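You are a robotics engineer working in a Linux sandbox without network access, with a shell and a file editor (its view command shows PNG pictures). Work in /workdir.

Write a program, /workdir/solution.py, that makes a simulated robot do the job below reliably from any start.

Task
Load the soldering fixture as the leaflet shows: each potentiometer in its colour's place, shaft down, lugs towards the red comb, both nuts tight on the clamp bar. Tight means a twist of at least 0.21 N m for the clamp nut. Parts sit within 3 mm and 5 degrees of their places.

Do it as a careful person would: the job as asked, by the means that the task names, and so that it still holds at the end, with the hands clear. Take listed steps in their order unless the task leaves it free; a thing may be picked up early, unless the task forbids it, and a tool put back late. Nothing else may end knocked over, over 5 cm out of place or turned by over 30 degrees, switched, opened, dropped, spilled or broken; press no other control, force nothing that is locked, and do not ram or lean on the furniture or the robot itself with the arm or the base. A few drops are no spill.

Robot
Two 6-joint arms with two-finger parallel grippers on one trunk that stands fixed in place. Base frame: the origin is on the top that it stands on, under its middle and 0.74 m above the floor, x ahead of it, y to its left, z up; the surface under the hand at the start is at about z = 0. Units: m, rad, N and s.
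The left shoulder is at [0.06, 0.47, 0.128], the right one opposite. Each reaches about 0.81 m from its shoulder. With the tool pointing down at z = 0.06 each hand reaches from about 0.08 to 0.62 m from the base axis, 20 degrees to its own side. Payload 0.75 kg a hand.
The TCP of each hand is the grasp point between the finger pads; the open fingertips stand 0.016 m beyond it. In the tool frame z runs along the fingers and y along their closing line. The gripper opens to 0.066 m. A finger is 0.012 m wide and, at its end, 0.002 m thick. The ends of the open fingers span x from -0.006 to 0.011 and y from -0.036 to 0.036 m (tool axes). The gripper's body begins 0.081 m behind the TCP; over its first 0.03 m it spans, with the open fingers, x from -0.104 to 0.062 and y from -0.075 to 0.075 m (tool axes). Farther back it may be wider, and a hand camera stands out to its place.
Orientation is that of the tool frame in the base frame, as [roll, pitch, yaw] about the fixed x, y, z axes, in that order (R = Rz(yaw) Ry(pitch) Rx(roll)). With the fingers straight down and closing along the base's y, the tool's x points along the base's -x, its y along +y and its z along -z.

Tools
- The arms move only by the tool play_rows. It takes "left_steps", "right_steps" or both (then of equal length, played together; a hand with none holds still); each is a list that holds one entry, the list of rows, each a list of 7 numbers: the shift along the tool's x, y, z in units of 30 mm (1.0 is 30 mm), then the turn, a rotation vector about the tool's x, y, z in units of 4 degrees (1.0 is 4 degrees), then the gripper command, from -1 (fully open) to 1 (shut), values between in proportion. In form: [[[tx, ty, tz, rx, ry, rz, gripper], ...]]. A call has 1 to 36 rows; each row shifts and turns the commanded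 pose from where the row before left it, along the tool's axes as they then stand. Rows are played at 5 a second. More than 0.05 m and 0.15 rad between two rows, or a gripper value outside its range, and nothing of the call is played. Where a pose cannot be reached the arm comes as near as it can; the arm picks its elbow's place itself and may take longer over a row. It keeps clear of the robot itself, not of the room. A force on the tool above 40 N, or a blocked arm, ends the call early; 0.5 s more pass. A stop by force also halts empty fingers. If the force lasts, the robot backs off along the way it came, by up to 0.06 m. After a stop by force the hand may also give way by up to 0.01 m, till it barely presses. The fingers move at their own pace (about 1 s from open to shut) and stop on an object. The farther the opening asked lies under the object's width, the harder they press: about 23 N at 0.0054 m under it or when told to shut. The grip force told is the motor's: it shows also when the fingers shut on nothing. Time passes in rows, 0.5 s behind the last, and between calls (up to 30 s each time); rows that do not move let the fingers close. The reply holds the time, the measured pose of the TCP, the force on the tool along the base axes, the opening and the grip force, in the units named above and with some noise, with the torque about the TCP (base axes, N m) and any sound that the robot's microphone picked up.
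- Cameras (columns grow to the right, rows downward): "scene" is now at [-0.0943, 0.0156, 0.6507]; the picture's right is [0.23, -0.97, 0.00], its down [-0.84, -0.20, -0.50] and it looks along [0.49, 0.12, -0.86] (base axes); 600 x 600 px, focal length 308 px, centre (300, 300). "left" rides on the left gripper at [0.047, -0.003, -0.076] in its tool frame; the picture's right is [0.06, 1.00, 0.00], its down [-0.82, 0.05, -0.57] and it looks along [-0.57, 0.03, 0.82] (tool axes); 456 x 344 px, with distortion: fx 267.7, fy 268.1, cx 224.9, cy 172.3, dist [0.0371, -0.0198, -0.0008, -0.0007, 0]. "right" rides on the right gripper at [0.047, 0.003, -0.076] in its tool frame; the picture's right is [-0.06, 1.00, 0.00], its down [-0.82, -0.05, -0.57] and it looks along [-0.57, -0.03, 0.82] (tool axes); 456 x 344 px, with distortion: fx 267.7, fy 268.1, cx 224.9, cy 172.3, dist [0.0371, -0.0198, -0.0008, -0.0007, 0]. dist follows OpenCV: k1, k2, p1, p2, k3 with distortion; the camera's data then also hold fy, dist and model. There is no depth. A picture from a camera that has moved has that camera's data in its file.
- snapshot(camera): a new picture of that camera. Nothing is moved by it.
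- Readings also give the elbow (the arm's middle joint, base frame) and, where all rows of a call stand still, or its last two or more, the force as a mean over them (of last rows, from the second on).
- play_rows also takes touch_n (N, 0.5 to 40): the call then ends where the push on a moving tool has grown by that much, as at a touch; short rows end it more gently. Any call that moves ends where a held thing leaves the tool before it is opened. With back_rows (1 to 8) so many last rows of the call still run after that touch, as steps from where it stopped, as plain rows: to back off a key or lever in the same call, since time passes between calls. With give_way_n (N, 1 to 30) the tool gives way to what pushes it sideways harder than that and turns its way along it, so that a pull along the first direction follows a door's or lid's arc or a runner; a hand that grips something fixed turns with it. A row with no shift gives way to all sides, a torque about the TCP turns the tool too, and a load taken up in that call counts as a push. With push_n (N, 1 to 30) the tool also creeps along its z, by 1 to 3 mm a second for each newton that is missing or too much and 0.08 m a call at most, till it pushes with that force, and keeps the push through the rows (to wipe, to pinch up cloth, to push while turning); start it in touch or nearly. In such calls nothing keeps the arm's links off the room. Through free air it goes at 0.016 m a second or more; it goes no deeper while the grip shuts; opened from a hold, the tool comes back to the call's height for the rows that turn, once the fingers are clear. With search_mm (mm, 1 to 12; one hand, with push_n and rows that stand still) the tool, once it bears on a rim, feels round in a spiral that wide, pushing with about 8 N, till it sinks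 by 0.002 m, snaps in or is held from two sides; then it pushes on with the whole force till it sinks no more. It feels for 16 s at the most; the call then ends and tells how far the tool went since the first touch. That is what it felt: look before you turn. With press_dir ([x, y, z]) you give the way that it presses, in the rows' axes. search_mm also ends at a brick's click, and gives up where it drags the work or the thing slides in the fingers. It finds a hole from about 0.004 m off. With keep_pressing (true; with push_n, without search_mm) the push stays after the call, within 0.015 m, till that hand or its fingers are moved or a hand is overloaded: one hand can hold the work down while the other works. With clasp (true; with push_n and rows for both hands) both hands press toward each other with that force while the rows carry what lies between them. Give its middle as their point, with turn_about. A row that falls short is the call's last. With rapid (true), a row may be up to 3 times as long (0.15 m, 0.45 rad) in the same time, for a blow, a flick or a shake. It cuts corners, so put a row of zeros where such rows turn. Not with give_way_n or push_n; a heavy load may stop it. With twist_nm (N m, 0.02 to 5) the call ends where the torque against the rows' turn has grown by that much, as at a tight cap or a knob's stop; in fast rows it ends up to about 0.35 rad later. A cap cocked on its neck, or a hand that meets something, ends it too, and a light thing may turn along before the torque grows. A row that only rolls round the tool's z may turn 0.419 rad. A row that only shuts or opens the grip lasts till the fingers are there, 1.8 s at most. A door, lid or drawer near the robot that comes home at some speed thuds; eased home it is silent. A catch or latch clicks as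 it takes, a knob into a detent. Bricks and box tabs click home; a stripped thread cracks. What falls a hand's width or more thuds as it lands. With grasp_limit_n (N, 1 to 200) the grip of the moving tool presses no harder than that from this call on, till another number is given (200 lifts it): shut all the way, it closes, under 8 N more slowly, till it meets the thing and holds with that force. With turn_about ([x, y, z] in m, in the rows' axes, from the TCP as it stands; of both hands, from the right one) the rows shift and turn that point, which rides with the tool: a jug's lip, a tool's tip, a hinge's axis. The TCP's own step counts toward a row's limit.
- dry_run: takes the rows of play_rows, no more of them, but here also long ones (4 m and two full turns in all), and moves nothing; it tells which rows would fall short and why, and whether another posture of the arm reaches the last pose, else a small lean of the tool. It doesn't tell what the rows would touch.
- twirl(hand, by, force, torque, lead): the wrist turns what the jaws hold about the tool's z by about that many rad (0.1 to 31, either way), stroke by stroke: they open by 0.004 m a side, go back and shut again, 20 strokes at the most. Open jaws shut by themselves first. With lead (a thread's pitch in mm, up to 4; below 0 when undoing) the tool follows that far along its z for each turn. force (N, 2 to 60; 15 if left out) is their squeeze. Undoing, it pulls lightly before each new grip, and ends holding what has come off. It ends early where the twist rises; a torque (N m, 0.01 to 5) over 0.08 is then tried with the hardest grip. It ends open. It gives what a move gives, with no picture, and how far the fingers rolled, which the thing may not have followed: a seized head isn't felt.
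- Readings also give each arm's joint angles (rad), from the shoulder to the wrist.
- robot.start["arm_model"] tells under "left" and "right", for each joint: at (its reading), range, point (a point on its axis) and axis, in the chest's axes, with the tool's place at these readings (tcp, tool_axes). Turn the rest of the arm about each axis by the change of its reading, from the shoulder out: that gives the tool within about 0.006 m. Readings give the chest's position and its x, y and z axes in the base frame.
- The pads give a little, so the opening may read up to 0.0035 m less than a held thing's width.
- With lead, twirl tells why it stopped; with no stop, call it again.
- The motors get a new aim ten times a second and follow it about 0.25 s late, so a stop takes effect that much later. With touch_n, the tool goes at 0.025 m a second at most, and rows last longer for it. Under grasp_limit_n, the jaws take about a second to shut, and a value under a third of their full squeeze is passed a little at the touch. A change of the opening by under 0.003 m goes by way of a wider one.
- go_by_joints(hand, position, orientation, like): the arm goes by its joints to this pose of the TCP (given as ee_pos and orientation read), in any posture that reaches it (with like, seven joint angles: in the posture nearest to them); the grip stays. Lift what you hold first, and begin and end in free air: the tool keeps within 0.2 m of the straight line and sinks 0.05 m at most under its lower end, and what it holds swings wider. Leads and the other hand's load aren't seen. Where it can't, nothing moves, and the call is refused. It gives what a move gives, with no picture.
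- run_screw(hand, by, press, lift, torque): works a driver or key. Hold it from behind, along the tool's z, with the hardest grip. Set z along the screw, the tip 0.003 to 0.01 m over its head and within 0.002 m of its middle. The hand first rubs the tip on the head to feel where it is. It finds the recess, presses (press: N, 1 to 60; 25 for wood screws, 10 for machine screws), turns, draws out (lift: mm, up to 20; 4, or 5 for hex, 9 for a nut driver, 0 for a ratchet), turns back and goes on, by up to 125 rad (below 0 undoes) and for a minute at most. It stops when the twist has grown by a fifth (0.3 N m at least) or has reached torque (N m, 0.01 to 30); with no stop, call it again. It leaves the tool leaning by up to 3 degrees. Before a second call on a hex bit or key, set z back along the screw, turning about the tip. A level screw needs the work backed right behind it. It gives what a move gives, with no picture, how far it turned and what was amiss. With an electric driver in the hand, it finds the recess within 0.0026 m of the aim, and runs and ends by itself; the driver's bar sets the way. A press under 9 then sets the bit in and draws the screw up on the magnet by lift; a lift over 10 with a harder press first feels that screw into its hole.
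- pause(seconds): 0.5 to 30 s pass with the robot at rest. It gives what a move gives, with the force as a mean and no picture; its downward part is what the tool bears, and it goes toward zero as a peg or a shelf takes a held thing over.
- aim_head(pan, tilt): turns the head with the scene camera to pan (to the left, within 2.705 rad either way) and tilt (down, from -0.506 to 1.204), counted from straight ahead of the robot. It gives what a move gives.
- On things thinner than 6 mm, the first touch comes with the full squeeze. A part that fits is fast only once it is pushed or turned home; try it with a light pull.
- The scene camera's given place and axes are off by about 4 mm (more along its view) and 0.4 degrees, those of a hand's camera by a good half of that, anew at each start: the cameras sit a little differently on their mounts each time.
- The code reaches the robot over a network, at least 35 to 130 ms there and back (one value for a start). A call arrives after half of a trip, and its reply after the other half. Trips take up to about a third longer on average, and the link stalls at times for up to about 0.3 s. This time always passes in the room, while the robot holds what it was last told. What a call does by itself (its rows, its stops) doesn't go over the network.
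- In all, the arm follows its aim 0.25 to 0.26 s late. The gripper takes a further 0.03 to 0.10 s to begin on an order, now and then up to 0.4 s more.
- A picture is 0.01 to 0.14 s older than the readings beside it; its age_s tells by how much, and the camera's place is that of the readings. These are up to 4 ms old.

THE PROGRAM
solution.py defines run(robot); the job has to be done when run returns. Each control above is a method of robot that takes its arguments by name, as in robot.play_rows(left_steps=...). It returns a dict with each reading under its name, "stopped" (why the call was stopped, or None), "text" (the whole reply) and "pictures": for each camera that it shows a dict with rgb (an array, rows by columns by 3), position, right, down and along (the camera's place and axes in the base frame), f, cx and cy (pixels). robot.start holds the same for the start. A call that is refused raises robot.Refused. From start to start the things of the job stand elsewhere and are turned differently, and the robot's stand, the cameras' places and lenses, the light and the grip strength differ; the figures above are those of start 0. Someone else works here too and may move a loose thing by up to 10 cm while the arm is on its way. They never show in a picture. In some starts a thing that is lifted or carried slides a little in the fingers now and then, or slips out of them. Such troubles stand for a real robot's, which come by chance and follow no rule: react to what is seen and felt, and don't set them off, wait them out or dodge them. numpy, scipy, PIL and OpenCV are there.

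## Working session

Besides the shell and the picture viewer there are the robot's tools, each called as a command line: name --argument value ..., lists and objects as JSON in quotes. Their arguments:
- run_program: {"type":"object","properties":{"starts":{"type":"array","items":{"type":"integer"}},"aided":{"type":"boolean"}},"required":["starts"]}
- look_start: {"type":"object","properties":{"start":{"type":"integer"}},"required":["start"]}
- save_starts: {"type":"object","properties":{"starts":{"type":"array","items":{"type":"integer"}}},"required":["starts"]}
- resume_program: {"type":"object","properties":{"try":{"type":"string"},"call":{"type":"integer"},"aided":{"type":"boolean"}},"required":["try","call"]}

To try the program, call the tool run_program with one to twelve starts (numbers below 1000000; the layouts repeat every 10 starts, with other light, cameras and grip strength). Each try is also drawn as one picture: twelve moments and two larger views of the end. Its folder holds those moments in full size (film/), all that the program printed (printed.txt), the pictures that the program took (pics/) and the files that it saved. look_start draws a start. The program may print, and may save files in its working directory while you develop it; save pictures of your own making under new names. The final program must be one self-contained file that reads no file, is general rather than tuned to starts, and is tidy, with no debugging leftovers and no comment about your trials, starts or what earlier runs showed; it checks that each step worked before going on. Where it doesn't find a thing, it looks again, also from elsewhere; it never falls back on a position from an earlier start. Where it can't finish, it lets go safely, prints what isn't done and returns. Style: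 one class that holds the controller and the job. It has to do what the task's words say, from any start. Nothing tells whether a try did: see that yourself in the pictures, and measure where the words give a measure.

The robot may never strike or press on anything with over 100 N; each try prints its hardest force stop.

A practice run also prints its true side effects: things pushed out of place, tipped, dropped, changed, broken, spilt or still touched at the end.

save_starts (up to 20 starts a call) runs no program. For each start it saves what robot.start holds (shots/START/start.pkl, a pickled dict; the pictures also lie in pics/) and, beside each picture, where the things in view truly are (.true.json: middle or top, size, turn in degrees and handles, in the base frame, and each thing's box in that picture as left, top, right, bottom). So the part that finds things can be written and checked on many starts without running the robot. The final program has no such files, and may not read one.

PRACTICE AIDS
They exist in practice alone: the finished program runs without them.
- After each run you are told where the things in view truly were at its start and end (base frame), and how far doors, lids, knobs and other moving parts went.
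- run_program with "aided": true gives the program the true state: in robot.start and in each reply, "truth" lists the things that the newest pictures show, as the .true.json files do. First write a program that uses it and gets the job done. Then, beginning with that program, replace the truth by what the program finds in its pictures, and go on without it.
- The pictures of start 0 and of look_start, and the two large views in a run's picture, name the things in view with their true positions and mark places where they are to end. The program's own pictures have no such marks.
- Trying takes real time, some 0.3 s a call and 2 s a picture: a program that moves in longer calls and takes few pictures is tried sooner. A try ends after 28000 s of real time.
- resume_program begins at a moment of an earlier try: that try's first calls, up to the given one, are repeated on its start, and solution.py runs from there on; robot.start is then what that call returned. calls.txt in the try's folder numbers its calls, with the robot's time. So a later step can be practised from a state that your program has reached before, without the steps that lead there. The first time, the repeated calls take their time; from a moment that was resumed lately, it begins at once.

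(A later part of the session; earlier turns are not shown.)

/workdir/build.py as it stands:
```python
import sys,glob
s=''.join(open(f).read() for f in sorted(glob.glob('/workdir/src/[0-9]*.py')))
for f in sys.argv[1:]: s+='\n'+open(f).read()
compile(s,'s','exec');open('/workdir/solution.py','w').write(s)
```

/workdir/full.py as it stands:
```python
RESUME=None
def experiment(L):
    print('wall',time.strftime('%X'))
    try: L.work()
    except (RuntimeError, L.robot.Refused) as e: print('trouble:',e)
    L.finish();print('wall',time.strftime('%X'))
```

```bash
cd /workdir && cat src/25_find.py
```

```text
    # ------------------------------------------------------------------ finding things

    def on_bench(self, points, margin=0.0):
        x, y = apply(inverse(self.pose("plate")), points).T[:2] / MM
        return (BENCH_X[0] + margin < x) & (x < BENCH_X[1] - margin) & (BENCH_Y[0] + margin < y) & (y < BENCH_Y[1] - margin)

    def plan_view(self, view, height, skip):
        """The picture laid on a level plane in cells of 2 mm: colours, which cells show, and where they are."""
        x, y = np.meshgrid(np.arange(-0.12, 0.7, 2 * MM), np.arange(-0.42, 0.68, 2 * MM))
        cells = np.stack([x, y, np.full_like(x, height)], axis=-1)
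        pixels = np.float32(self.pixels(view, apply(inverse(self.eye(view)), cells)))
        shown = cv2.remap(self.uncovered(view, skip), pixels, None, cv2.INTER_NEAREST) > 0
        if "plate" in self.things:
            shown &= self.on_bench(cells.reshape(-1, 3), -30).reshape(x.shape)
        return cv2.remap(view.rgb, pixels, None, cv2.INTER_LINEAR), shown, cells

    def pattern(self, kind, rgb, table):
        """Spots on a block (x and y in mm, weight) and a field over the plan view on which they add up where it lies."""
        if kind == "nest":
            dark = tone_of(rgb, "dark")
            spots = [(x, 0, 1 / 14) for x in (-STUD_X, *PLACES_X[:-1], STUD_X)]
            spots += [(x + s * 8.8, -11.5, 1 / 45) for x in PLACES_X for s in ENDS]
            field = 5 * (cv2.GaussianBlur(dark, (0, 0), 0.8) - cv2.GaussianBlur(dark, (0, 0), 2.5))
            tinted = cv2.dilate(np.uint8(tone_of(rgb, "wood") > 0.7), np.ones((3, 3)))
            return np.array(spots), np.clip(field, -0.5, 1 - tinted)
        low, high = self.shapes[kind].boxes[0] / MM
        x, y = np.meshgrid(np.arange(low[0] - 13, high[0] + 14, 2), np.arange(low[1] - 13, high[1] + 14, 2))
        outside = np.maximum.reduce([low[0] - x, x - high[0], low[1] - y, y - high[1]])
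        weights = (outside < 0) / np.sum(outside < 0) - (outside > 4) / np.sum(outside > 4)
        tone = {"plate": "dark", "rack": "wood", "comb": "red", "clamp": "orange"}[kind]
        field = 1.3 * (tone_of(rgb, tone) - tone_of(table, tone))
        if kind == "plate":
            field = 0.7 * field - 0.25
        if kind == "clamp":
            field -= 2 * np.maximum(tone_of(rgb, "red") - 0.6, 0)
        if kind == "comb":
            field -= np.maximum(tone_of(rgb, "green") + 0.6, 0)
        return np.column_stack([x.ravel(), y.ravel(), weights.ravel()]), np.clip(field, 0, 1)

    def best_pattern(self, view, kind, yaws):
        """The score and level pose at which a block's pattern fits best."""
        height = self.shapes[kind].boxes[0, 1, 2] * (1 if kind == "nest" else 0.8)
        rgb, shown, cells = self.plan_view(view, height, [kind, *self.named("nut", *COLOURS)])
        spots, field = self.pattern(kind, rgb, np.median(rgb[shown], axis=0))
        field, best = np.float32(np.where(shown, field, 0 if kind == "nest" else 0.25)), (-np.inf, None)
        for yaw in yaws:
            kernel = np.zeros((221, 221), np.float32)
            column, row = (apply(spin(z=yaw), spots * (0.5, 0.5, 0))[:, :2] + 110).round().astype(int).T
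            np.add.at(kernel, (row, column), spots[:, 2])
            scores = cv2.filter2D(field, -1, kernel, borderType=cv2.BORDER_CONSTANT)
            _, score, _, (column, row) = cv2.minMaxLoc(scores)
            if score > best[0]:
                best = (score, frame((*cells[row, column, :2], 0), (0, 0, yaw)))
        return best

    def find_block(self, view, kind, former=0.0):
        """Looks for the plate, the rack or a bar anywhere in the picture and notes it if its outline fits there,
        and no worse than it did at its former place."""
        yaws = {"plate": np.arange(-130, -50, 2), "nest": np.arange(0, 360, 1.5)}.get(kind, np.arange(-90, 90, 2.5))
        (score, pose), before = self.best_pattern(view, kind, yaws * DEG), self.belief()
        self.put(kind, kind, pose, [4, 4, 0.05, 0.05, 0.05, 1.2])
        if score < 0.25 or self.fit([view], [kind], [kind]).get(kind, 0) < max(self.MATCH, former - 0.03):
            if former < self.MATCH:
                self.forget(kind)
            else:
                self.come_back(before)
        return kind in self.things

    def find_leaflet(self, view):
        """The leaflet leans behind the plate; its outline tells just where."""
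        self.put("leaflet", "leaflet", self.pose("plate") @ frame((0, 0.175, 0), (-30 * DEG, 0, 0)), [14, 14, 2, 0.5, 0.3, 2])
        before = self.belief()
        seen = self.fit([view], ["leaflet"], ["leaflet"]).get("leaflet", 0) >= self.MATCH
        pose = self.pose("leaflet") @ shift(y=0 if seen else -0.015)
        self.come_back(before)
        self.put("leaflet", "leaflet", pose, [0] * 6)

    def new_name(self, kind):
        self.count += 1
        return f"{kind} {self.count}"

    def colour_spots(self, view, colour):
        """Pixels of the patches of this colour that have a potentiometer's size and lie on the bench."""
        strength, eye, clear = tone_of(view.rgb, colour), self.eye(view), self.free_pixels(view)
        mask = cv2.morphologyEx(np.uint8(strength > 0.26), cv2.MORPH_CLOSE, np.ones((2, 2)))
        _, labels, stats, centres = cv2.connectedComponentsWithStats(mask)
        points = self.on_level(view, centres, 0.02)
        depth = apply(inverse(eye), points)[:, 2]
        sizes = stats[:, 4] / (0.016 * view.focal[0] / depth) ** 2
        for label in np.flatnonzero(sizes[1:] > 8) + 1:
            cv2.fillConvexPoly(clear, cv2.convexHull(cv2.findNonZero(np.uint8(labels == label))), 0)
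        likely = (0.25 < sizes) & (sizes < 4.5) & (stats[:, 4] >= 5) & self.on_bench(points) & ((view.camera == "scene") | (depth < 0.45))
        likely &= ~self.hidden(eye[:3, 3], points, {view.camera, *self.things} - {"leaflet"})
        return [centres[k] for k in np.flatnonzero(likely) if strength[labels == k].max() > 0.38 and clear[labels == k].mean() > 0.8]

    def pot_pixel(self, view, name):
        """Where a potentiometer's body should show, and its size there."""
        point = apply(inverse(self.eye(view)) @ self.pose(name), BODY)
        return self.pixels(view, point), 0.016 * view.focal[0] / max(point[2], 0.02)

    def offsets(self, view, name, spots):
        """How far from a potentiometer's body the rays through these pixels pass."""
        origin = self.eye(view)[:3, 3]
        rays = unit(self.on_level(view, spots, 0) - origin) if spots else np.zeros((0, 3))
        return np.linalg.norm(np.cross(rays, apply(self.pose(name), BODY) - origin), axis=1)

    def spot_pots(self, view):
        """Notes the potentiometers that are new in this picture and forgets the loose ones that have gone."""
        for colour in COLOURS:
            spots, vague = self.colour_spots(view, colour), self.unexamined()
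            claimed = np.zeros(len(spots), bool)
            for name in set(self.named(*COLOURS)) - set(self.named(colour)):
                claimed |= self.offsets(view, name, spots) < 0.01
            for name in sorted(self.named(colour), key=lambda name: (name in vague) + self.offsets(view, name, spots).min(initial=1)):
                offsets = self.offsets(view, name, spots)
                if name in vague and np.any(offsets + claimed < 0.038):
                    self.note_pot(name, colour, view, spots[np.argmin(offsets + claimed)])
                elif (name in vague and np.any(offsets < 0.022)) or self.has_gone(view, name):
                    self.forget(name)
                    continue
                claimed |= self.offsets(view, name, spots) < 0.022
            while not claimed.all():
                self.note_pot(name := self.new_name(colour), colour, view, spots[claimed.argmin()])
                claimed |= self.offsets(view, name, spots) < 0.022

    def note_pot(self, name, colour, view, pixel):
        """Notes a potentiometer of which only the place in a picture is known."""
        self.put(name, colour, shift(*self.on_level(view, pixel, 0.02)[0, :2]), [6, 6, 6, 1, 1, 1])

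    def has_gone(self, view, name):
        """Whether a loose potentiometer's place is in plain sight and shows nothing of its colour."""
        thing, (pixel, size) = self.things[name], self.pot_pixel(view, name)
        inside = np.all((pixel > 1.5 * size) & (pixel < np.subtract(view.rgb.shape[1::-1], 1.5 * size)))
        if thing.hand or thing.seated or size < 5 or not inside:
            return False
        free = cv2.getRectSubPix(np.float32(self.uncovered(view, [name, "plate"])), (int(1.5 * size) + 1,) * 2, tuple(pixel))
        return free.min() > 0.5 and tone_of(cv2.getRectSubPix(view.rgb, (int(size),) * 2, tuple(pixel)), thing.kind).max() < 0.3

    def spot_nuts(self, view):
        """Notes the dark discs of a nut's size that are new in this picture."""
        rgb, shown, cells = self.plan_view(view, 0.011, self.named(*COLOURS))
        light = np.where(shown, rgb.max(axis=2), np.median(rgb[shown]))
        radius = np.hypot(*np.meshgrid(*[np.arange(-26, 27, 2)] * 2))
        inner, ring = radius < 12.5, np.abs(radius - 22) < 3.5
        score = cv2.filter2D(np.log(light + 8), -1, ring / ring.sum() - inner / inner.sum(), borderType=cv2.BORDER_REPLICATE)
        score = np.pad(score[13:-13, 13:-13], 13)
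        while score.max() > 0.35:
            row, column = np.unravel_index(score.argmax(), score.shape)
            cv2.circle(score, (int(column), int(row)), 12, 0, -1)
            patch = light[row - 13:row + 14, column - 13:column + 14]
            if np.percentile(patch[inner], 88) < 0.68 * np.percentile(patch[ring], 30) and self.on_bench(cells[row, column]):
                name = self.new_name("nut")
                self.put(name, "nut", shift(*cells[row, column, :2]), [3, 3, 0.05, 0.05, 0.05, 0.05])
                if self.fit([view], [name], [name]).get(name, 0) < self.MATCH:
                    self.forget(name)

    def pot_evidence(self, view, name):
        """For each pixel, how much it speaks for body, disc, lug board, shaft and lug."""
        rgb, size = view.rgb, self.pot_pixel(view, name)[1]
        coloured = np.clip(8 * (tone_of(rgb, self.things[name].kind) - 0.33), -2, 2)
        light = np.log(rgb.mean(axis=2) + 8)
        around = np.log(cv2.medianBlur(np.uint8(rgb.mean(axis=2).clip(0, 255)), 2 * int(size) + 1) + 8.0)
        brown = np.minimum.reduce([8 * tone_of(rgb, "wood") - 1.1, 20 * tone_of(rgb, "red"), (140 - rgb[..., 1]) / 15])
        tinted = np.ptp(rgb, axis=2) > 0.22 * rgb.max(axis=2)
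        shaft = np.clip(8 * cv2.GaussianBlur(np.abs(light - around), (0, 0), size / 25) - 0.5, -0.5, 0.5)
        lug = np.clip(14 * (light - cv2.GaussianBlur(light, (0, 0), size / 9)) - 0.4, -0.8, 1.5)
        disc = np.clip(3 * (light - np.log(70)), -1.5, 0.6) - np.maximum(coloured, 0)
        board = np.clip(brown, -1.5, 2) * self.uncovered(view, ["plate", "nest", *self.named(*COLOURS)])
        fields = np.stack([coloured, disc, board, np.where(tinted, -0.5, shaft), np.where(coloured > 0, -1, lug)])
        return np.pad(fields * self.free_pixels(view), ((0, 0), (1, 1), (1, 1)))

    def pot_scores(self, view, evidence, poses):
        """The evidence that a potentiometer's visible surface gathers at each of these poses."""
        eye, surface = self.eye(view), self.surface
        turns, centres = poses[:, :3, :3], poses[:, :3] @ np.r_[BODY, 1]
        origin = np.einsum("hji,hj->hi", turns, eye[:3, 3] - centres)
        sight = origin[:, None] - surface.points
        facing = np.maximum(np.einsum("hpi,pi->hp", unit(sight), surface.normals), 0)
        half = np.array([7.7, 7.7, 5.7]) * MM
        low, high = (-half - surface.points) / (sight + 1e-9), (half - surface.points) / (sight + 1e-9)
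        enter, leave = np.minimum(low, high).max(axis=2), np.maximum(low, high).min(axis=2)
        points = (surface.points @ turns.transpose(0, 2, 1) + centres[:, None] - eye[:3, 3]) @ eye[:3, :3]
        column, row = np.clip(self.pixels(view, points).round() + 1, 0, np.subtract(evidence.shape[:0:-1], 1)).astype(int).T
        weights = facing * ((enter > leave) | (leave < 0)) * surface.areas / points[..., 2] ** 2
        return np.sum(weights * evidence[surface.looks, row.T, column.T], axis=1) * view.focal[0] ** 2

    def pot_judge(self, views, name):
        """A function that tells how well each of some poses of a potentiometer explains these pictures."""
        seen = [(view, self.pot_evidence(view, name), self.pot_pixel(view, name)[1]) for view in views]
        return lambda poses: sum(self.pot_scores(view, evidence, poses) / size ** 2 for view, evidence, size in seen)

    def best_twin(self, name, judge):
        """The best of the poses that give a potentiometer's body its present outline, and by how much it is better."""
        twins = np.array([self.pose(name) @ shift(*BODY) @ spin(y=flip * np.pi) @ spin(z=quarter * np.pi / 2) @ shift(*-BODY)
                          for flip in range(2) for quarter in range(4)])
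        scores = judge(twins) + [min(self.lowest(self.things[name].kind, twin) / 0.005 + 0.8, 0) for twin in twins]
        return twins[scores.argmax()], scores.max() - scores[0]

    def lowest(self, kind, pose):
        return apply(pose, self.shapes[kind].cloud)[:, 2].min()

    def pot_guesses(self, view, name, pixel, judge):
        """Poses for a potentiometer whose body shows at a pixel, one from each way to rest, the best first."""
        colour, ray = self.things[name].kind, unit(self.on_level(view, pixel, 0)[0] - self.eye(view)[:3, 3])
        found = []
        for rest in pot_rests():
            height = -self.lowest(colour, rest @ shift(*-BODY))
            poses = np.array([frame(self.on_level(view, pixel, height + up * MM)[0], (0, 0, yaw * DEG)) @ rest
                              for up in (0, 12, 24, 34) for yaw in range(0, 360, 10)])
            for width in (1, 0.8, 0.6, 0.45, 0.3):
                poses = np.repeat(poses[np.argsort(-judge(poses @ shift(*-BODY)))[:8]], 12, axis=0)
                noise = self.random.normal(size=(len(poses), 7)) * width * (np.arange(len(poses)) % 12 > 0)[:, None]
                poses[:, :3, :3] = Rotation.from_rotvec(noise[:, :3] * 7 * DEG).as_matrix() @ poses[:, :3, :3]
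                poses[:, :3, 3] += noise[:, 3:6] * 0.8 * MM + noise[:, 6:] * ray * 4 * MM
            scores = judge(poses := poses @ shift(*-BODY))
            found.append((scores.max(), poses[scores.argmax()]))
        return [pose for _, pose in sorted(found, key=lambda pair: -pair[0])]

    def fit_pot(self, views, name, guess, spread):
        """Fits a potentiometer's outline from a guess whose spread is given about its body, in the room's axes."""
        self.put(name, self.things[name].kind, guess, [0] * 6)
        self.loosen(name, in_units(spread), inverse(guess) @ shift(*apply(guess, BODY)))
        return self.fit(views, [name], [name]).get(name, 0)

    def identify(self, views, name):
        """Finds how a potentiometer stands or lies, from close pictures. True if a pose fits them."""
        view, colour = views[-1], self.things[name].kind
        offsets = self.offsets(view, name, spots := self.colour_spots(view, colour))
        if offsets.min(initial=1) > 0.026:
            return False
        judge, free = self.pot_judge(views, name), [2.5, 2.5, 2.5, 6, 6, 6]
        before, options = self.belief(), []
        for guess in self.pot_guesses(view, name, spots[offsets.argmin()], judge)[:3]:
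            match = self.fit_pot(views, name, guess, free)
            twin, _ = self.best_twin(name, judge)
            options.append((judge(twin[None])[0] + match, twin))
            self.come_back(before)
        match = self.fit_pot(views, name, max(options, key=lambda option: option[0])[1], free)
        if self.bring_to_rest(views, name, match) < self.MATCH:
            return False
        self.things[name].examined = True
        self.spot_pots(view)
        return True

    def bring_to_rest(self, views, name, match):
        """Fits a potentiometer anew as resting on the table, squarely if it may be, unless that matches clearly worse
        or something else bears it."""
        kind, pose, before = self.things[name].kind, self.pose(name), self.belief()
        others = merged(self.bodies([*SIDE, *self.named(*COLOURS)]))
        centre, up = apply(pose, BODY), max(np.vstack([pose[:3, :3].T, -pose[:3, :3].T]), key=lambda axis: axis[2])
        square = shift(*centre) @ frame(turn=unit(np.cross(up, (0, 0, 1))) * np.arccos(min(up[2], 1))) @ shift(*-centre) @ pose
        for rest, tilt, most, allowance in ((square, 0.3, 20, 0.18), (pose, 2, 90, 0.08)):
            gap = self.lowest(kind, rest)
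            borne = distance(shift(z=-gap) @ rest, self.shapes[kind], others) < -0.3 * MM
            if up[2] > np.cos(most * DEG) and gap < (1.5 if borne else 4) * MM:
                resting = self.fit_pot(views, name, shift(z=-gap) @ rest, [1.5, 1.5, 0.3, tilt, tilt, 2])
                if resting > max(match - allowance, min(match, self.MATCH)):
                    return resting
                self.come_back(before)
        return match
```

```bash
cd /workdir && python build.py dev.py full.py && cp -r src src_040
```

```text
(no output)
```

run_program --starts '[51,52,53,54,55,56,57,58,59,60]'

```text
start 51: the program ran to its end; ended at 1119 s after 703 calls; force stops 0; side effects: none; picture: runs/043_start51/film.png
truly, at the start (base frame, m): nest bar middle [0.224, -0.045, 0.013], turned 4.0 degrees; clamp bar middle [0.252, -0.11, 0.007], turned 0.0 degrees; lead comb middle [0.315, -0.159, 0.014], turned -4.0 degrees; green potentiometer middle [0.193, 0.241, 0.016], turned -79.0 degrees; green potentiometer middle [0.412, 0.235, 0.016], turned -93.0 degrees; blue potentiometer middle [0.292, 0.531, 0.016], turned 51.0 degrees; green potentiometer middle [0.197, 0.316, 0.016], turned 99.0 degrees; blue potentiometer middle [0.348, 0.576, 0.016], turned -82.0 degrees; blue potentiometer middle [0.154, 0.377, 0.016], turned 43.0 degrees; green potentiometer middle [0.199, 0.165, 0.016], turned -40.0 degrees; blue potentiometer middle [0.377, 0.332, 0.016], turned -28.0 degrees; clamp nut middle [0.375, 0.018, 0.008], turned -26.0 degrees; clamp nut middle [0.364, 0.128, 0.008], turned 135.0 degrees; thumb nut middle [0.403, -0.418, 0.008], turned 90.0 degrees; thumb nut middle [0.338, -0.418, 0.008], turned 90.0 degrees; spacer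 middle [0.273, -0.418, 0.017], turned 90.0 degrees
truly, at the end (base frame, m): nest bar middle [0.299, 0.179, 0.025], turned -90.0 degrees; clamp bar middle [0.298, 0.18, 0.053], turned 90.0 degrees; lead comb middle [0.233, 0.18, 0.026], turned -90.0 degrees; green potentiometer middle [0.293, 0.102, 0.03], turned -90.0 degrees; blue potentiometer middle [0.292, 0.133, 0.03], turned -90.0 degrees; blue potentiometer middle [0.293, 0.07, 0.03], turned -90.0 degrees; blue potentiometer middle [0.293, 0.164, 0.03], turned -90.0 degrees; clamp nut middle [0.298, 0.038, 0.067], turned 164.0 degrees; clamp nut middle [0.298, 0.322, 0.067], turned -135.0 degrees; potentiometer rack middle [0.288, 0.455, 0.012], turned -90.0 degrees; spacer middle [0.273, -0.418, 0.017], turned 90.0 degrees; thumb nut middle [0.338, -0.418, 0.008], turned 90.0 degrees; thumb nut middle [0.403, -0.418, 0.008], turned 90.0 degrees; dimmer board middle [0.308, -0.315, 0.029], turned 0.0 degrees; spacer middle [0.208, -0.418, 0.017], turned 90.0 degrees; dimmer panel middle [0.398, -0.61, 0.024], turned -90.0 degrees
The fixture is loaded and both nuts are tight.

start 52: the program ran to its end; ended at 1149 s after 710 calls; force stops 0; side effects: none; picture: runs/043_start52/film.png
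truly, at the start (base frame, m): nest bar middle [0.404, -0.125, 0.013], turned 0.0 degrees; clamp bar middle [0.349, -0.182, 0.007], turned -5.0 degrees; lead comb middle [0.34, -0.265, 0.014], turned 169.0 degrees; green potentiometer middle [0.335, 0.329, 0.016], turned -86.0 degrees; green potentiometer middle [0.198, 0.544, 0.016], turned -38.0 degrees; blue potentiometer middle [0.44, 0.184, 0.016], turned 149.0 degrees; green potentiometer middle [0.451, 0.461, 0.016], turned 59.0 degrees; blue potentiometer middle [0.162, 0.268, 0.016], turned 48.0 degrees; blue potentiometer middle [0.092, 0.336, 0.016], turned 16.0 degrees; green potentiometer middle [0.19, 0.143, 0.016], turned -56.0 degrees; blue potentiometer middle [0.43, 0.312, 0.016], turned 55.0 degrees; clamp nut middle [0.327, -0.067, 0.008], turned -106.0 degrees; clamp nut middle [0.395, 0.019, 0.008], turned -21.0 degrees; potentiometer rack middle [0.288, 0.405, 0.012], turned -90.0 degrees; fixture leaflet middle [0.578, 0.136, 0.133], turned -88.0 degrees; diode box middle [0.553, 0.528, 0.021], turned -92.0 degrees
truly, at the end (base frame, m): nest bar middle [0.299, 0.13, 0.025], turned -90.0 degrees; clamp bar middle [0.299, 0.129, 0.053], turned -90.0 degrees; lead comb middle [0.233, 0.13, 0.026], turned -90.0 degrees; green potentiometer middle [0.293, 0.052, 0.03], turned -90.0 degrees; blue potentiometer middle [0.293, 0.114, 0.03], turned -90.0 degrees; blue potentiometer middle [0.293, 0.021, 0.03], turned -90.0 degrees; blue potentiometer middle [0.293, 0.084, 0.03], turned -91.0 degrees; clamp nut middle [0.298, -0.012, 0.067], turned 175.0 degrees; clamp nut middle [0.298, 0.272, 0.067], turned 158.0 degrees; potentiometer rack middle [0.288, 0.405, 0.012], turned -90.0 degrees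; dimmer board middle [0.308, -0.365, 0.029], turned 0.0 degrees; spacer middle [0.273, -0.468, 0.017], turned 90.0 degrees; thumb nut middle [0.338, -0.468, 0.008], turned 90.0 degrees; thumb nut middle [0.403, -0.468, 0.008], turned 90.0 degrees; spacer middle [0.208, -0.468, 0.017], turned 90.0 degrees; eyelet box middle [0.558, -0.373, 0.028], turned -94.0 degrees
The fixture is loaded and both nuts are tight.

start 53: the program ran to its end; ended at 836 s after 285 calls; force stops 0; side effects: none; picture: runs/043_start53/film.png
truly, at the start (base frame, m): nest bar middle [0.194, -0.091, 0.013], turned -179.0 degrees; clamp bar middle [0.132, -0.176, 0.007], turned -3.0 degrees; lead comb middle [0.291, -0.245, 0.014], turned 3.0 degrees; green potentiometer middle [0.552, 0.407, 0.016], turned 24.0 degrees; green potentiometer middle [0.308, 0.35, 0.02], turned 99.0 degrees; blue potentiometer middle [0.129, 0.078, 0.016], turned -98.0 degrees; green potentiometer middle [0.357, 0.516, 0.016], turned 78.0 degrees; blue potentiometer middle [0.381, 0.218, 0.016], turned -108.0 degrees; blue potentiometer middle [0.28, 0.299, 0.02], turned -148.0 degrees; green potentiometer middle [0.342, 0.291, 0.016], turned -17.0 degrees; blue potentiometer middle [0.133, 0.307, 0.016], turned 105.0 degrees; clamp nut middle [0.419, 0.29, 0.008], turned 19.0 degrees; clamp nut middle [0.399, -0.055, 0.008], turned 60.0 degrees; thumb nut middle [0.403, -0.468, 0.008], turned 90.0 degrees; thumb nut middle [0.338, -0.468, 0.008], turned 90.0 degrees; spacer middle [0.273, -0.468, 0.017], turned 90.0 degrees
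truly, at the end (base frame, m): nest bar middle [0.224, 0.145, 0.025], turned -108.0 degrees; clamp bar middle [0.132, -0.176, 0.007], turned -3.0 degrees; lead comb middle [0.291, -0.245, 0.014], turned 3.0 degrees; green potentiometer middle [0.552, 0.407, 0.016], turned 24.0 degrees; green potentiometer middle [0.308, 0.35, 0.02], turned 99.0 degrees; blue potentiometer middle [0.129, 0.078, 0.016], turned -98.0 degrees; green potentiometer middle [0.357, 0.516, 0.016], turned 78.0 degrees; blue potentiometer middle [0.381, 0.218, 0.016], turned -108.0 degrees; blue potentiometer middle [0.123, 0.169, 0.008], turned -134.0 degrees; green potentiometer middle [0.342, 0.291, 0.016], turned -17.0 degrees; blue potentiometer middle [0.133, 0.307, 0.016], turned 105.0 degrees; clamp nut middle [0.419, 0.29, 0.008], turned 19.0 degrees; clamp nut middle [0.399, -0.055, 0.008], turned 60.0 degrees; dimmer board middle [0.308, -0.365, 0.029], turned 0.0 degrees; spacer middle [0.273, -0.468, 0.017], turned 90.0 degrees; thumb nut middle [0.338, -0.468, 0.008], turned 90.0 degrees
trouble: the left arm stopped: stopped in row 9 (left hand): the held thing left the tool; the commanded pose
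trouble: no loose nest part is in sight
trouble: no loose nest part is in sight
trouble: no loose nest part is in sight
trouble: no loose nest part is in sight
trouble: no loose nest part is in sight
trouble: no loose nest part is in sight
trouble: no loose nest part is in sight
trouble: no loose nest part is in sight
trouble: no loose nest part is in sight
Not done: the nest bar, the comb, the green potentiometer for place 1, the green potentiometer for place 2, th

start 54: the program ran to its end; ended at 1223 s after 750 calls; force stops 0; side effects: none; picture: runs/043_start54/film.png
truly, at the start (base frame, m): nest bar middle [0.339, -0.12, 0.013], turned 2.0 degrees; clamp bar middle [0.272, -0.066, 0.007], turned 2.0 degrees; lead comb middle [0.306, -0.244, 0.014], turned 12.0 degrees; green potentiometer middle [0.344, 0.346, 0.016], turned -176.0 degrees; green potentiometer middle [0.191, 0.301, 0.016], turned 46.0 degrees; blue potentiometer middle [0.255, 0.105, 0.016], turned 8.0 degrees; green potentiometer middle [0.439, 0.493, 0.016], turned 122.0 degrees; blue potentiometer middle [0.323, 0.327, 0.016], turned -72.0 degrees; blue potentiometer middle [0.445, 0.282, 0.016], turned -66.0 degrees; green potentiometer middle [0.432, 0.229, 0.016], turned -100.0 degrees; blue potentiometer middle [0.472, 0.125, 0.016], turned -5.0 degrees; clamp nut middle [0.423, 0.097, 0.008], turned 33.0 degrees; clamp nut middle [0.17, 0.2, 0.008], turned -111.0 degrees; thumb nut middle [0.388, -0.468, 0.008], turned 90.0 degrees; spacer middle [0.323, -0.468, 0.017], turned 90.0 degrees; thumb nut middle [0.453, -0.468, 0.008], turned 90.0 degrees
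truly, at the end (base frame, m): nest bar middle [0.349, 0.129, 0.025], turned -90.0 degrees; clamp bar middle [0.349, 0.131, 0.053], turned -90.0 degrees; lead comb middle [0.283, 0.13, 0.026], turned -90.0 degrees; green potentiometer middle [0.343, 0.051, 0.03], turned -90.0 degrees; green potentiometer middle [0.343, 0.144, 0.03], turned -90.0 degrees; blue potentiometer middle [0.343, 0.175, 0.03], turned -90.0 degrees; green potentiometer middle [0.343, 0.206, 0.03], turned -90.0 degrees; blue potentiometer middle [0.343, 0.02, 0.03], turned -90.0 degrees; blue potentiometer middle [0.343, 0.083, 0.03], turned -90.0 degrees; green potentiometer middle [0.343, 0.237, 0.03], turned -90.0 degrees; blue potentiometer middle [0.343, 0.114, 0.03], turned -90.0 degrees; clamp nut middle [0.348, 0.272, 0.067], turned -146.0 degrees; clamp nut middle [0.348, -0.012, 0.067], turned 79.0 degrees; dimmer board middle [0.358, -0.365, 0.029], turned 0.0 degrees; spacer middle [0.323, -0.468, 0.017], turned 90.0 degrees; potentiometer rack middle [0.285, 0.447, 0.012], turned -70.0 degrees
trouble: the nest part has been moved
trouble: the green part has shifted in the fingers
The fixture is loaded and both nuts are tight.

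start 55: the program ran to its end; ended at 1396 s after 919 calls; force stops 0; side effects: none; picture: runs/043_start55/film.png
truly, at the start (base frame, m): nest bar middle [0.321, -0.101, 0.013], turned -3.0 degrees; clamp bar middle [0.33, -0.146, 0.007], turned -180.0 degrees; lead comb middle [0.36, -0.234, 0.014], turned 24.0 degrees; green potentiometer middle [0.179, 0.236, 0.016], turned -158.0 degrees; green potentiometer middle [0.341, 0.517, 0.016], turned -62.0 degrees; blue potentiometer middle [0.448, 0.172, 0.016], turned 20.0 degrees; green potentiometer middle [0.35, 0.308, 0.016], turned 143.0 degrees; blue potentiometer middle [0.173, 0.3, 0.016], turned -22.0 degrees; blue potentiometer middle [0.476, 0.366, 0.016], turned 170.0 degrees; green potentiometer middle [0.387, 0.034, 0.016], turned -58.0 degrees; blue potentiometer middle [0.399, 0.113, 0.016], turned -57.0 degrees; clamp nut middle [0.168, 0.129, 0.008], turned -9.0 degrees; clamp nut middle [0.471, 0.062, 0.008], turned -13.0 degrees; potentiometer rack middle [0.338, 0.405, 0.012], turned -90.0 degrees; fixture leaflet middle [0.626, 0.146, 0.133], turned -91.0 degrees; diode box middle [0.603, 0.528, 0.021], turned -92.0 degrees
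truly, at the end (base frame, m): nest bar middle [0.348, 0.13, 0.025], turned -90.0 degrees; clamp bar middle [0.348, 0.131, 0.053], turned -90.0 degrees; lead comb middle [0.283, 0.13, 0.026], turned -90.0 degrees; green potentiometer middle [0.342, 0.238, 0.03], turned -90.0 degrees; green potentiometer middle [0.343, 0.052, 0.03], turned -90.0 degrees; blue potentiometer middle [0.342, 0.114, 0.03], turned -90.0 degrees; green potentiometer middle [0.342, 0.207, 0.03], turned -91.0 degrees; blue potentiometer middle [0.343, 0.083, 0.03], turned -90.0 degrees; blue potentiometer middle [0.343, 0.021, 0.03], turned -90.0 degrees; green potentiometer middle [0.342, 0.145, 0.03], turned -90.0 degrees; blue potentiometer middle [0.342, 0.176, 0.03], turned -90.0 degrees; clamp nut middle [0.348, -0.012, 0.067], turned 169.0 degrees; clamp nut middle [0.348, 0.272, 0.067], turned 162.0 degrees; potentiometer rack middle [0.338, 0.405, 0.012], turned -90.0 degrees; dimmer board middle [0.358, -0.365, 0.029], turned 0.0 degrees; spacer middle [0.323, -0.468, 0.017], turned 90.0 degrees
trouble: a potentiometer was not where it had been seen
trouble: the right arm stopped: stopped in row 1 (right hand): the held thing left the tool; the commanded pos
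trouble: the left arm stopped: stopped in row 8 (left hand): the held thing left the tool; the commanded pose
trouble: the left arm stopped: stopped in row 1 (left hand): the held thing left the tool; the commanded pose
trouble: the left arm stopped: stopped in row 1 (left hand): the held thing left the tool; the commanded pose
The fixture is loaded and both nuts are tight.

start 56: the program ran to its end; ended at 1098 s after 683 calls; force stops 0; side effects: none; picture: runs/043_start56/film.png
truly, at the start (base frame, m): nest bar middle [0.307, -0.072, 0.013], turned 7.0 degrees; clamp bar middle [0.323, -0.14, 0.007], turned 2.0 degrees; lead comb middle [0.287, -0.215, 0.014], turned -1.0 degrees; green potentiometer middle [0.451, 0.31, 0.016], turned 14.0 degrees; green potentiometer middle [0.097, 0.157, 0.016], turned 153.0 degrees; blue potentiometer middle [0.167, 0.332, 0.016], turned -28.0 degrees; green potentiometer middle [0.441, 0.018, 0.016], turned 0.0 degrees; blue potentiometer middle [0.505, 0.413, 0.016], turned -91.0 degrees; blue potentiometer middle [0.396, 0.321, 0.016], turned 41.0 degrees; green potentiometer middle [0.447, 0.198, 0.016], turned 35.0 degrees; blue potentiometer middle [0.242, 0.496, 0.016], turned 176.0 degrees; clamp nut middle [0.433, 0.094, 0.008], turned -96.0 degrees; clamp nut middle [0.198, 0.16, 0.008], turned 136.0 degrees; potentiometer rack middle [0.338, 0.405, 0.012], turned -90.0 degrees; fixture leaflet middle [0.599, 0.134, 0.133], turned -87.0 degrees; dimmer board middle [0.358, -0.365, 0.029], turned 0.0 degrees
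truly, at the end (base frame, m): nest bar middle [0.349, 0.13, 0.025], turned -90.0 degrees; clamp bar middle [0.349, 0.129, 0.053], turned -90.0 degrees; lead comb middle [0.283, 0.13, 0.026], turned 90.0 degrees; green potentiometer middle [0.342, 0.052, 0.03], turned -90.0 degrees; blue potentiometer middle [0.342, 0.083, 0.03], turned -90.0 degrees; blue potentiometer middle [0.342, 0.021, 0.03], turned -90.0 degrees; clamp nut middle [0.348, 0.272, 0.067], turned 84.0 degrees; clamp nut middle [0.348, -0.012, 0.067], turned -41.0 degrees; potentiometer rack middle [0.338, 0.405, 0.012], turned -90.0 degrees; spacer middle [0.323, -0.468, 0.017], turned 90.0 degrees; dimmer board middle [0.358, -0.365, 0.029], turned 0.0 degrees; spacer middle [0.258, -0.468, 0.017], turned 90.0 degrees; thumb nut middle [0.388, -0.468, 0.008], turned 90.0 degrees; thumb nut middle [0.453, -0.468, 0.008], turned 90.0 degrees; dimmer case middle [0.293, -0.66, 0.032], turned -90.0 degrees; dimmer panel middle [0.448, -0.66, 0.024], turned -90.0 degrees
The fixture is loaded and both nuts are tight.

start 57: the program ran to its end; ended at 1246 s after 742 calls; force stops 0; side effects: none; picture: runs/043_start57/film.png
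truly, at the start (base frame, m): nest bar middle [0.306, -0.049, 0.013], turned -6.0 degrees; clamp bar middle [0.36, -0.114, 0.007], turned -2.0 degrees; lead comb middle [0.367, -0.156, 0.014], turned 1.0 degrees; green potentiometer middle [0.437, 0.322, 0.016], turned 146.0 degrees; green potentiometer middle [0.193, 0.469, 0.016], turned -24.0 degrees; blue potentiometer middle [0.492, 0.278, 0.016], turned 9.0 degrees; green potentiometer middle [0.227, 0.565, 0.016], turned 143.0 degrees; blue potentiometer middle [0.462, 0.448, 0.016], turned 77.0 degrees; blue potentiometer middle [0.47, 0.191, 0.016], turned -147.0 degrees; green potentiometer middle [0.166, 0.33, 0.016], turned 102.0 degrees; blue potentiometer middle [0.507, 0.511, 0.016], turned 135.0 degrees; clamp nut middle [0.15, 0.171, 0.008], turned 57.0 degrees; clamp nut middle [0.365, -0.223, 0.008], turned 153.0 degrees; thumb nut middle [0.388, -0.418, 0.008], turned 90.0 degrees; spacer middle [0.323, -0.418, 0.017], turned 90.0 degrees; thumb nut middle [0.453, -0.418, 0.008], turned 90.0 degrees
truly, at the end (base frame, m): nest bar middle [0.349, 0.18, 0.025], turned -90.0 degrees; clamp bar middle [0.349, 0.18, 0.053], turned -90.0 degrees; lead comb middle [0.283, 0.18, 0.026], turned 90.0 degrees; green potentiometer middle [0.343, 0.257, 0.03], turned -90.0 degrees; green potentiometer middle [0.343, 0.288, 0.03], turned -90.0 degrees; blue potentiometer middle [0.342, 0.165, 0.03], turned -90.0 degrees; green potentiometer middle [0.343, 0.103, 0.03], turned -90.0 degrees; blue potentiometer middle [0.343, 0.133, 0.03], turned -90.0 degrees; blue potentiometer middle [0.343, 0.227, 0.03], turned -90.0 degrees; green potentiometer middle [0.343, 0.196, 0.03], turned -89.0 degrees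; blue potentiometer middle [0.343, 0.071, 0.03], turned -90.0 degrees; clamp nut middle [0.348, 0.322, 0.067], turned -115.0 degrees; clamp nut middle [0.348, 0.038, 0.067], turned -127.0 degrees; spacer middle [0.323, -0.418, 0.017], turned 90.0 degrees; potentiometer rack middle [0.338, 0.455, 0.012], turned -90.0 degrees; spacer middle [0.258, -0.418, 0.017], turned 90.0 degrees
trouble: the green part has been moved
The fixture is loaded and both nuts are tight.

start 58: the program ran to its end; ended at 809 s after 278 calls; force stops 0; side effects: none; picture: runs/043_start58/film.png
truly, at the start (base frame, m): nest bar middle [0.263, -0.116, 0.013], turned -1.0 degrees; clamp bar middle [0.293, -0.173, 0.007], turned 4.0 degrees; lead comb middle [0.341, -0.227, 0.014], turned -178.0 degrees; green potentiometer middle [0.1, 0.209, 0.016], turned -79.0 degrees; green potentiometer middle [0.316, 0.497, 0.016], turned 124.0 degrees; blue potentiometer middle [0.416, 0.293, 0.016], turned 110.0 degrees; green potentiometer middle [0.428, 0.186, 0.016], turned -167.0 degrees; blue potentiometer middle [0.175, 0.152, 0.016], turned -172.0 degrees; blue potentiometer middle [0.435, 0.429, 0.016], turned 26.0 degrees; green potentiometer middle [0.367, 0.313, 0.016], turned -60.0 degrees; blue potentiometer middle [0.414, 0.038, 0.016], turned -50.0 degrees; clamp nut middle [0.156, 0.296, 0.008], turned 12.0 degrees; clamp nut middle [0.159, 0.001, 0.008], turned 83.0 degrees; thumb nut middle [0.403, -0.468, 0.008], turned 90.0 degrees; thumb nut middle [0.338, -0.468, 0.008], turned 90.0 degrees; spacer middle [0.273, -0.468, 0.017], turned 90.0 degrees
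truly, at the end (base frame, m): nest bar middle [0.298, 0.13, 0.025], turned -90.0 degrees; clamp bar middle [0.293, -0.173, 0.007], turned 4.0 degrees; lead comb middle [0.341, -0.227, 0.014], turned -178.0 degrees; green potentiometer middle [0.1, 0.209, 0.016], turned -79.0 degrees; green potentiometer middle [0.316, 0.497, 0.016], turned 124.0 degrees; blue potentiometer middle [0.416, 0.293, 0.016], turned 110.0 degrees; green potentiometer middle [0.428, 0.186, 0.016], turned -167.0 degrees; blue potentiometer middle [0.175, 0.152, 0.016], turned -172.0 degrees; blue potentiometer middle [0.435, 0.429, 0.016], turned 26.0 degrees; green potentiometer middle [0.367, 0.313, 0.016], turned -60.0 degrees; blue potentiometer middle [0.414, 0.038, 0.016], turned -50.0 degrees; clamp nut middle [0.156, 0.296, 0.008], turned 12.0 degrees; clamp nut middle [0.159, 0.001, 0.008], turned 83.0 degrees; potentiometer rack middle [0.288, 0.405, 0.012], turned -90.0 degrees; dimmer board middle [0.308, -0.365, 0.029], turned 0.0 degrees; spacer middle [0.273, -0.468, 0.017], turned 90.0 degrees
trouble: the nest part has shifted in the fingers
trouble: no loose nest part is in sight
trouble: no loose nest part is in sight
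trouble: no loose nest part is in sight
trouble: no loose nest part is in sight
trouble: no loose nest part is in sight
trouble: no loose nest part is in sight
trouble: no loose nest part is in sight
trouble: no loose nest part is in sight
trouble: no loose nest part is in sight
Not done: the nest bar, the comb, the green potentiometer for place 1, the green potentiometer for place 2, th

start 59: the program ran to its end; ended at 1106 s after 692 calls; force stops 0; side effects: none; picture: runs/043_start59/film.png
truly, at the start (base frame, m): nest bar middle [0.259, -0.085, 0.013], turned -12.0 degrees; clamp bar middle [0.244, -0.18, 0.007], turned -8.0 degrees; lead comb middle [0.285, -0.262, 0.014], turned -2.0 degrees; green potentiometer middle [0.254, 0.522, 0.016], turned 112.0 degrees; green potentiometer middle [0.556, 0.381, 0.016], turned -153.0 degrees; blue potentiometer middle [0.417, 0.258, 0.016], turned -105.0 degrees; green potentiometer middle [0.4, 0.188, 0.016], turned 15.0 degrees; blue potentiometer middle [0.31, 0.472, 0.016], turned -8.0 degrees; blue potentiometer middle [0.164, 0.118, 0.016], turned 121.0 degrees; green potentiometer middle [0.409, 0.496, 0.016], turned 20.0 degrees; blue potentiometer middle [0.461, 0.257, 0.016], turned -18.0 degrees; clamp nut middle [0.455, 0.322, 0.008], turned -88.0 degrees; clamp nut middle [0.472, 0.104, 0.008], turned -176.0 degrees; thumb nut middle [0.388, -0.468, 0.008], turned 90.0 degrees; spacer middle [0.323, -0.468, 0.017], turned 90.0 degrees; thumb nut middle [0.453, -0.468, 0.008], turned 90.0 degrees
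truly, at the end (base frame, m): nest bar middle [0.349, 0.129, 0.025], turned -90.0 degrees; clamp bar middle [0.349, 0.129, 0.053], turned -90.0 degrees; lead comb middle [0.283, 0.13, 0.026], turned -90.0 degrees; green potentiometer middle [0.343, 0.052, 0.03], turned -90.0 degrees; green potentiometer middle [0.343, 0.207, 0.03], turned -90.0 degrees; blue potentiometer middle [0.343, 0.114, 0.03], turned -90.0 degrees; green potentiometer middle [0.343, 0.238, 0.03], turned -90.0 degrees; blue potentiometer middle [0.343, 0.021, 0.03], turned -90.0 degrees; blue potentiometer middle [0.343, 0.175, 0.03], turned -90.0 degrees; green potentiometer middle [0.343, 0.145, 0.03], turned -90.0 degrees; blue potentiometer middle [0.343, 0.083, 0.03], turned -90.0 degrees; clamp nut middle [0.348, 0.272, 0.067], turned -175.0 degrees; clamp nut middle [0.348, -0.012, 0.067], turned 4.0 degrees; potentiometer rack middle [0.338, 0.405, 0.012], turned -90.0 degrees; spacer middle [0.323, -0.468, 0.017], turned 90.0 degrees; dimmer board middle [0.358, -0.365, 0.029], turned 0.0 degrees
trouble: the nut part has been moved
The fixture is loaded and both nuts are tight.

start 60: the program ran to its end; ended at 1221 s after 755 calls; force stops 0; side effects: none; picture: runs/043_start60/film.png
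truly, at the start (base frame, m): nest bar middle [0.205, -0.105, 0.013], turned -4.0 degrees; clamp bar middle [0.225, -0.197, 0.007], turned 13.0 degrees; lead comb middle [0.294, -0.278, 0.014], turned -177.0 degrees; green potentiometer middle [0.141, 0.342, 0.016], turned 21.0 degrees; green potentiometer middle [0.395, 0.313, 0.016], turned 61.0 degrees; blue potentiometer middle [0.352, 0.523, 0.016], turned 94.0 degrees; green potentiometer middle [0.389, 0.175, 0.016], turned 38.0 degrees; blue potentiometer middle [0.44, 0.332, 0.016], turned -13.0 degrees; blue potentiometer middle [0.343, 0.28, 0.016], turned 44.0 degrees; green potentiometer middle [0.247, 0.542, 0.016], turned 86.0 degrees; blue potentiometer middle [0.157, 0.233, 0.016], turned -151.0 degrees; clamp nut middle [0.138, 0.082, 0.008], turned 68.0 degrees; clamp nut middle [0.377, 0.122, 0.008], turned 94.0 degrees; thumb nut middle [0.403, -0.468, 0.008], turned 90.0 degrees; thumb nut middle [0.338, -0.468, 0.008], turned 90.0 degrees; spacer middle [0.273, -0.468, 0.017], turned 90.0 degrees
truly, at the end (base frame, m): nest bar middle [0.299, 0.13, 0.025], turned -90.0 degrees; clamp bar middle [0.299, 0.13, 0.053], turned -90.0 degrees; lead comb middle [0.233, 0.13, 0.026], turned 90.0 degrees; green potentiometer middle [0.293, 0.052, 0.03], turned -90.0 degrees; blue potentiometer middle [0.293, 0.021, 0.03], turned -90.0 degrees; blue potentiometer middle [0.292, 0.083, 0.03], turned -90.0 degrees; blue potentiometer middle [0.293, 0.114, 0.03], turned -90.0 degrees; clamp nut middle [0.298, -0.012, 0.067], turned -137.0 degrees; clamp nut middle [0.298, 0.272, 0.067], turned -66.0 degrees; potentiometer rack middle [0.288, 0.405, 0.012], turned -90.0 degrees; dimmer board middle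 [0.308, -0.365, 0.029], turned 0.0 degrees; spacer middle [0.273, -0.468, 0.017], turned 90.0 degrees; thumb nut middle [0.338, -0.468, 0.008], turned 90.0 degrees; thumb nut middle [0.403, -0.468, 0.008], turned 90.0 degrees; spacer middle [0.208, -0.468, 0.017], turned 90.0 degrees; eyelet box middle [0.558, -0.373, 0.028], turned -94.0 degrees
trouble: the green part has been moved
The fixture is loaded and both nuts are tight.
```

```bash
cd /workdir; cat story.py; for s in 53 58; do echo == $s; python story.py 043_start$s | grep -v "leaflet \['new" | uniq -c | head -70 | cut -c1-220; done
```

```text
import glob,sys,re,ast,numpy as np
from scipy.spatial.transform import Rotation as R
for run in sys.argv[1:]:
    print('==',run);known={}
    for l in open((glob.glob(f'runs/{run}/out.txt')+[f'runs/{run}/printed.txt'])[0]):
        h=l.split(']')[0]+']'
        if 'SURVEY' in l:
            d=ast.literal_eval(l.split('SURVEY ')[1]);ch=[]
            for n,p in d.items():
                if known and (n not in known or np.hypot(*np.subtract(p,known[n])[:2])>12): ch.append(f"{n} {known.get(n,['new'])[:2]}->{p[:2]}")
                known[n]=p
            for n in list(known):
                if n not in d: ch.append(f'{n} gone {known.pop(n)[:2]}')
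            if ch: print(h,'  ; '.join(ch).replace('.0',''))
        elif ' identify ' in l:
            w=l.split('identify ')[1].split();v=np.array(w[3:],float);t=np.degrees(np.arccos(R.from_rotvec(np.radians(v[3:])).as_matrix()[2,2]));n=' '.join(w[:2])
            if t>10 or w[2]=='False': print(h,'identify',n,w[2],v[:3].round(),'tilt',round(t))
            known[n]=v[:3].round().tolist()
        elif ' SITS ' in l and 'True' in l: known.pop(l.split('SITS ')[1].split(' True')[0],0)
        elif ' plan ' in l and 'spot' in l:
            n=re.search(r'plan (\w+( \d+)?) -?\d+\.\d\d',l).group(1);known[n]=[round(float(x)) for x in l.split('spot ')[1].split()[:3]]
        elif l.startswith(('trouble','FAULT','Not done','The fix','Traceback')) or '!!' in l: print('   ',l.strip()[:130])
== 53
      1 == 043_start53
      1     !! play_rows ['t: 160.5', 'heard: thud', 'stopped in row 9 (left hand): the held thing left the tool; the commanded pose is now th
      1     trouble: the left arm stopped: stopped in row 9 (left hand): the held thing left the tool; the commanded pose is now the measured 
      1 [78 169s] blue 6 [286, 300]->[123, 175]  ; nest gone [122, 14]
      9     trouble: no loose nest part is in sight
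      1     Not done: the nest bar, the comb, the green potentiometer for place 1, the green potentiometer for place 2, the green potentiomete
== 58
      1 == 043_start58
      1     trouble: the nest part has shifted in the fingers
      1 [70 131s] nest gone [98, 26]
      9     trouble: no loose nest part is in sight
      1     Not done: the nest bar, the comb, the green potentiometer for place 1, the green potentiometer for place 2, the green potentiomete
```

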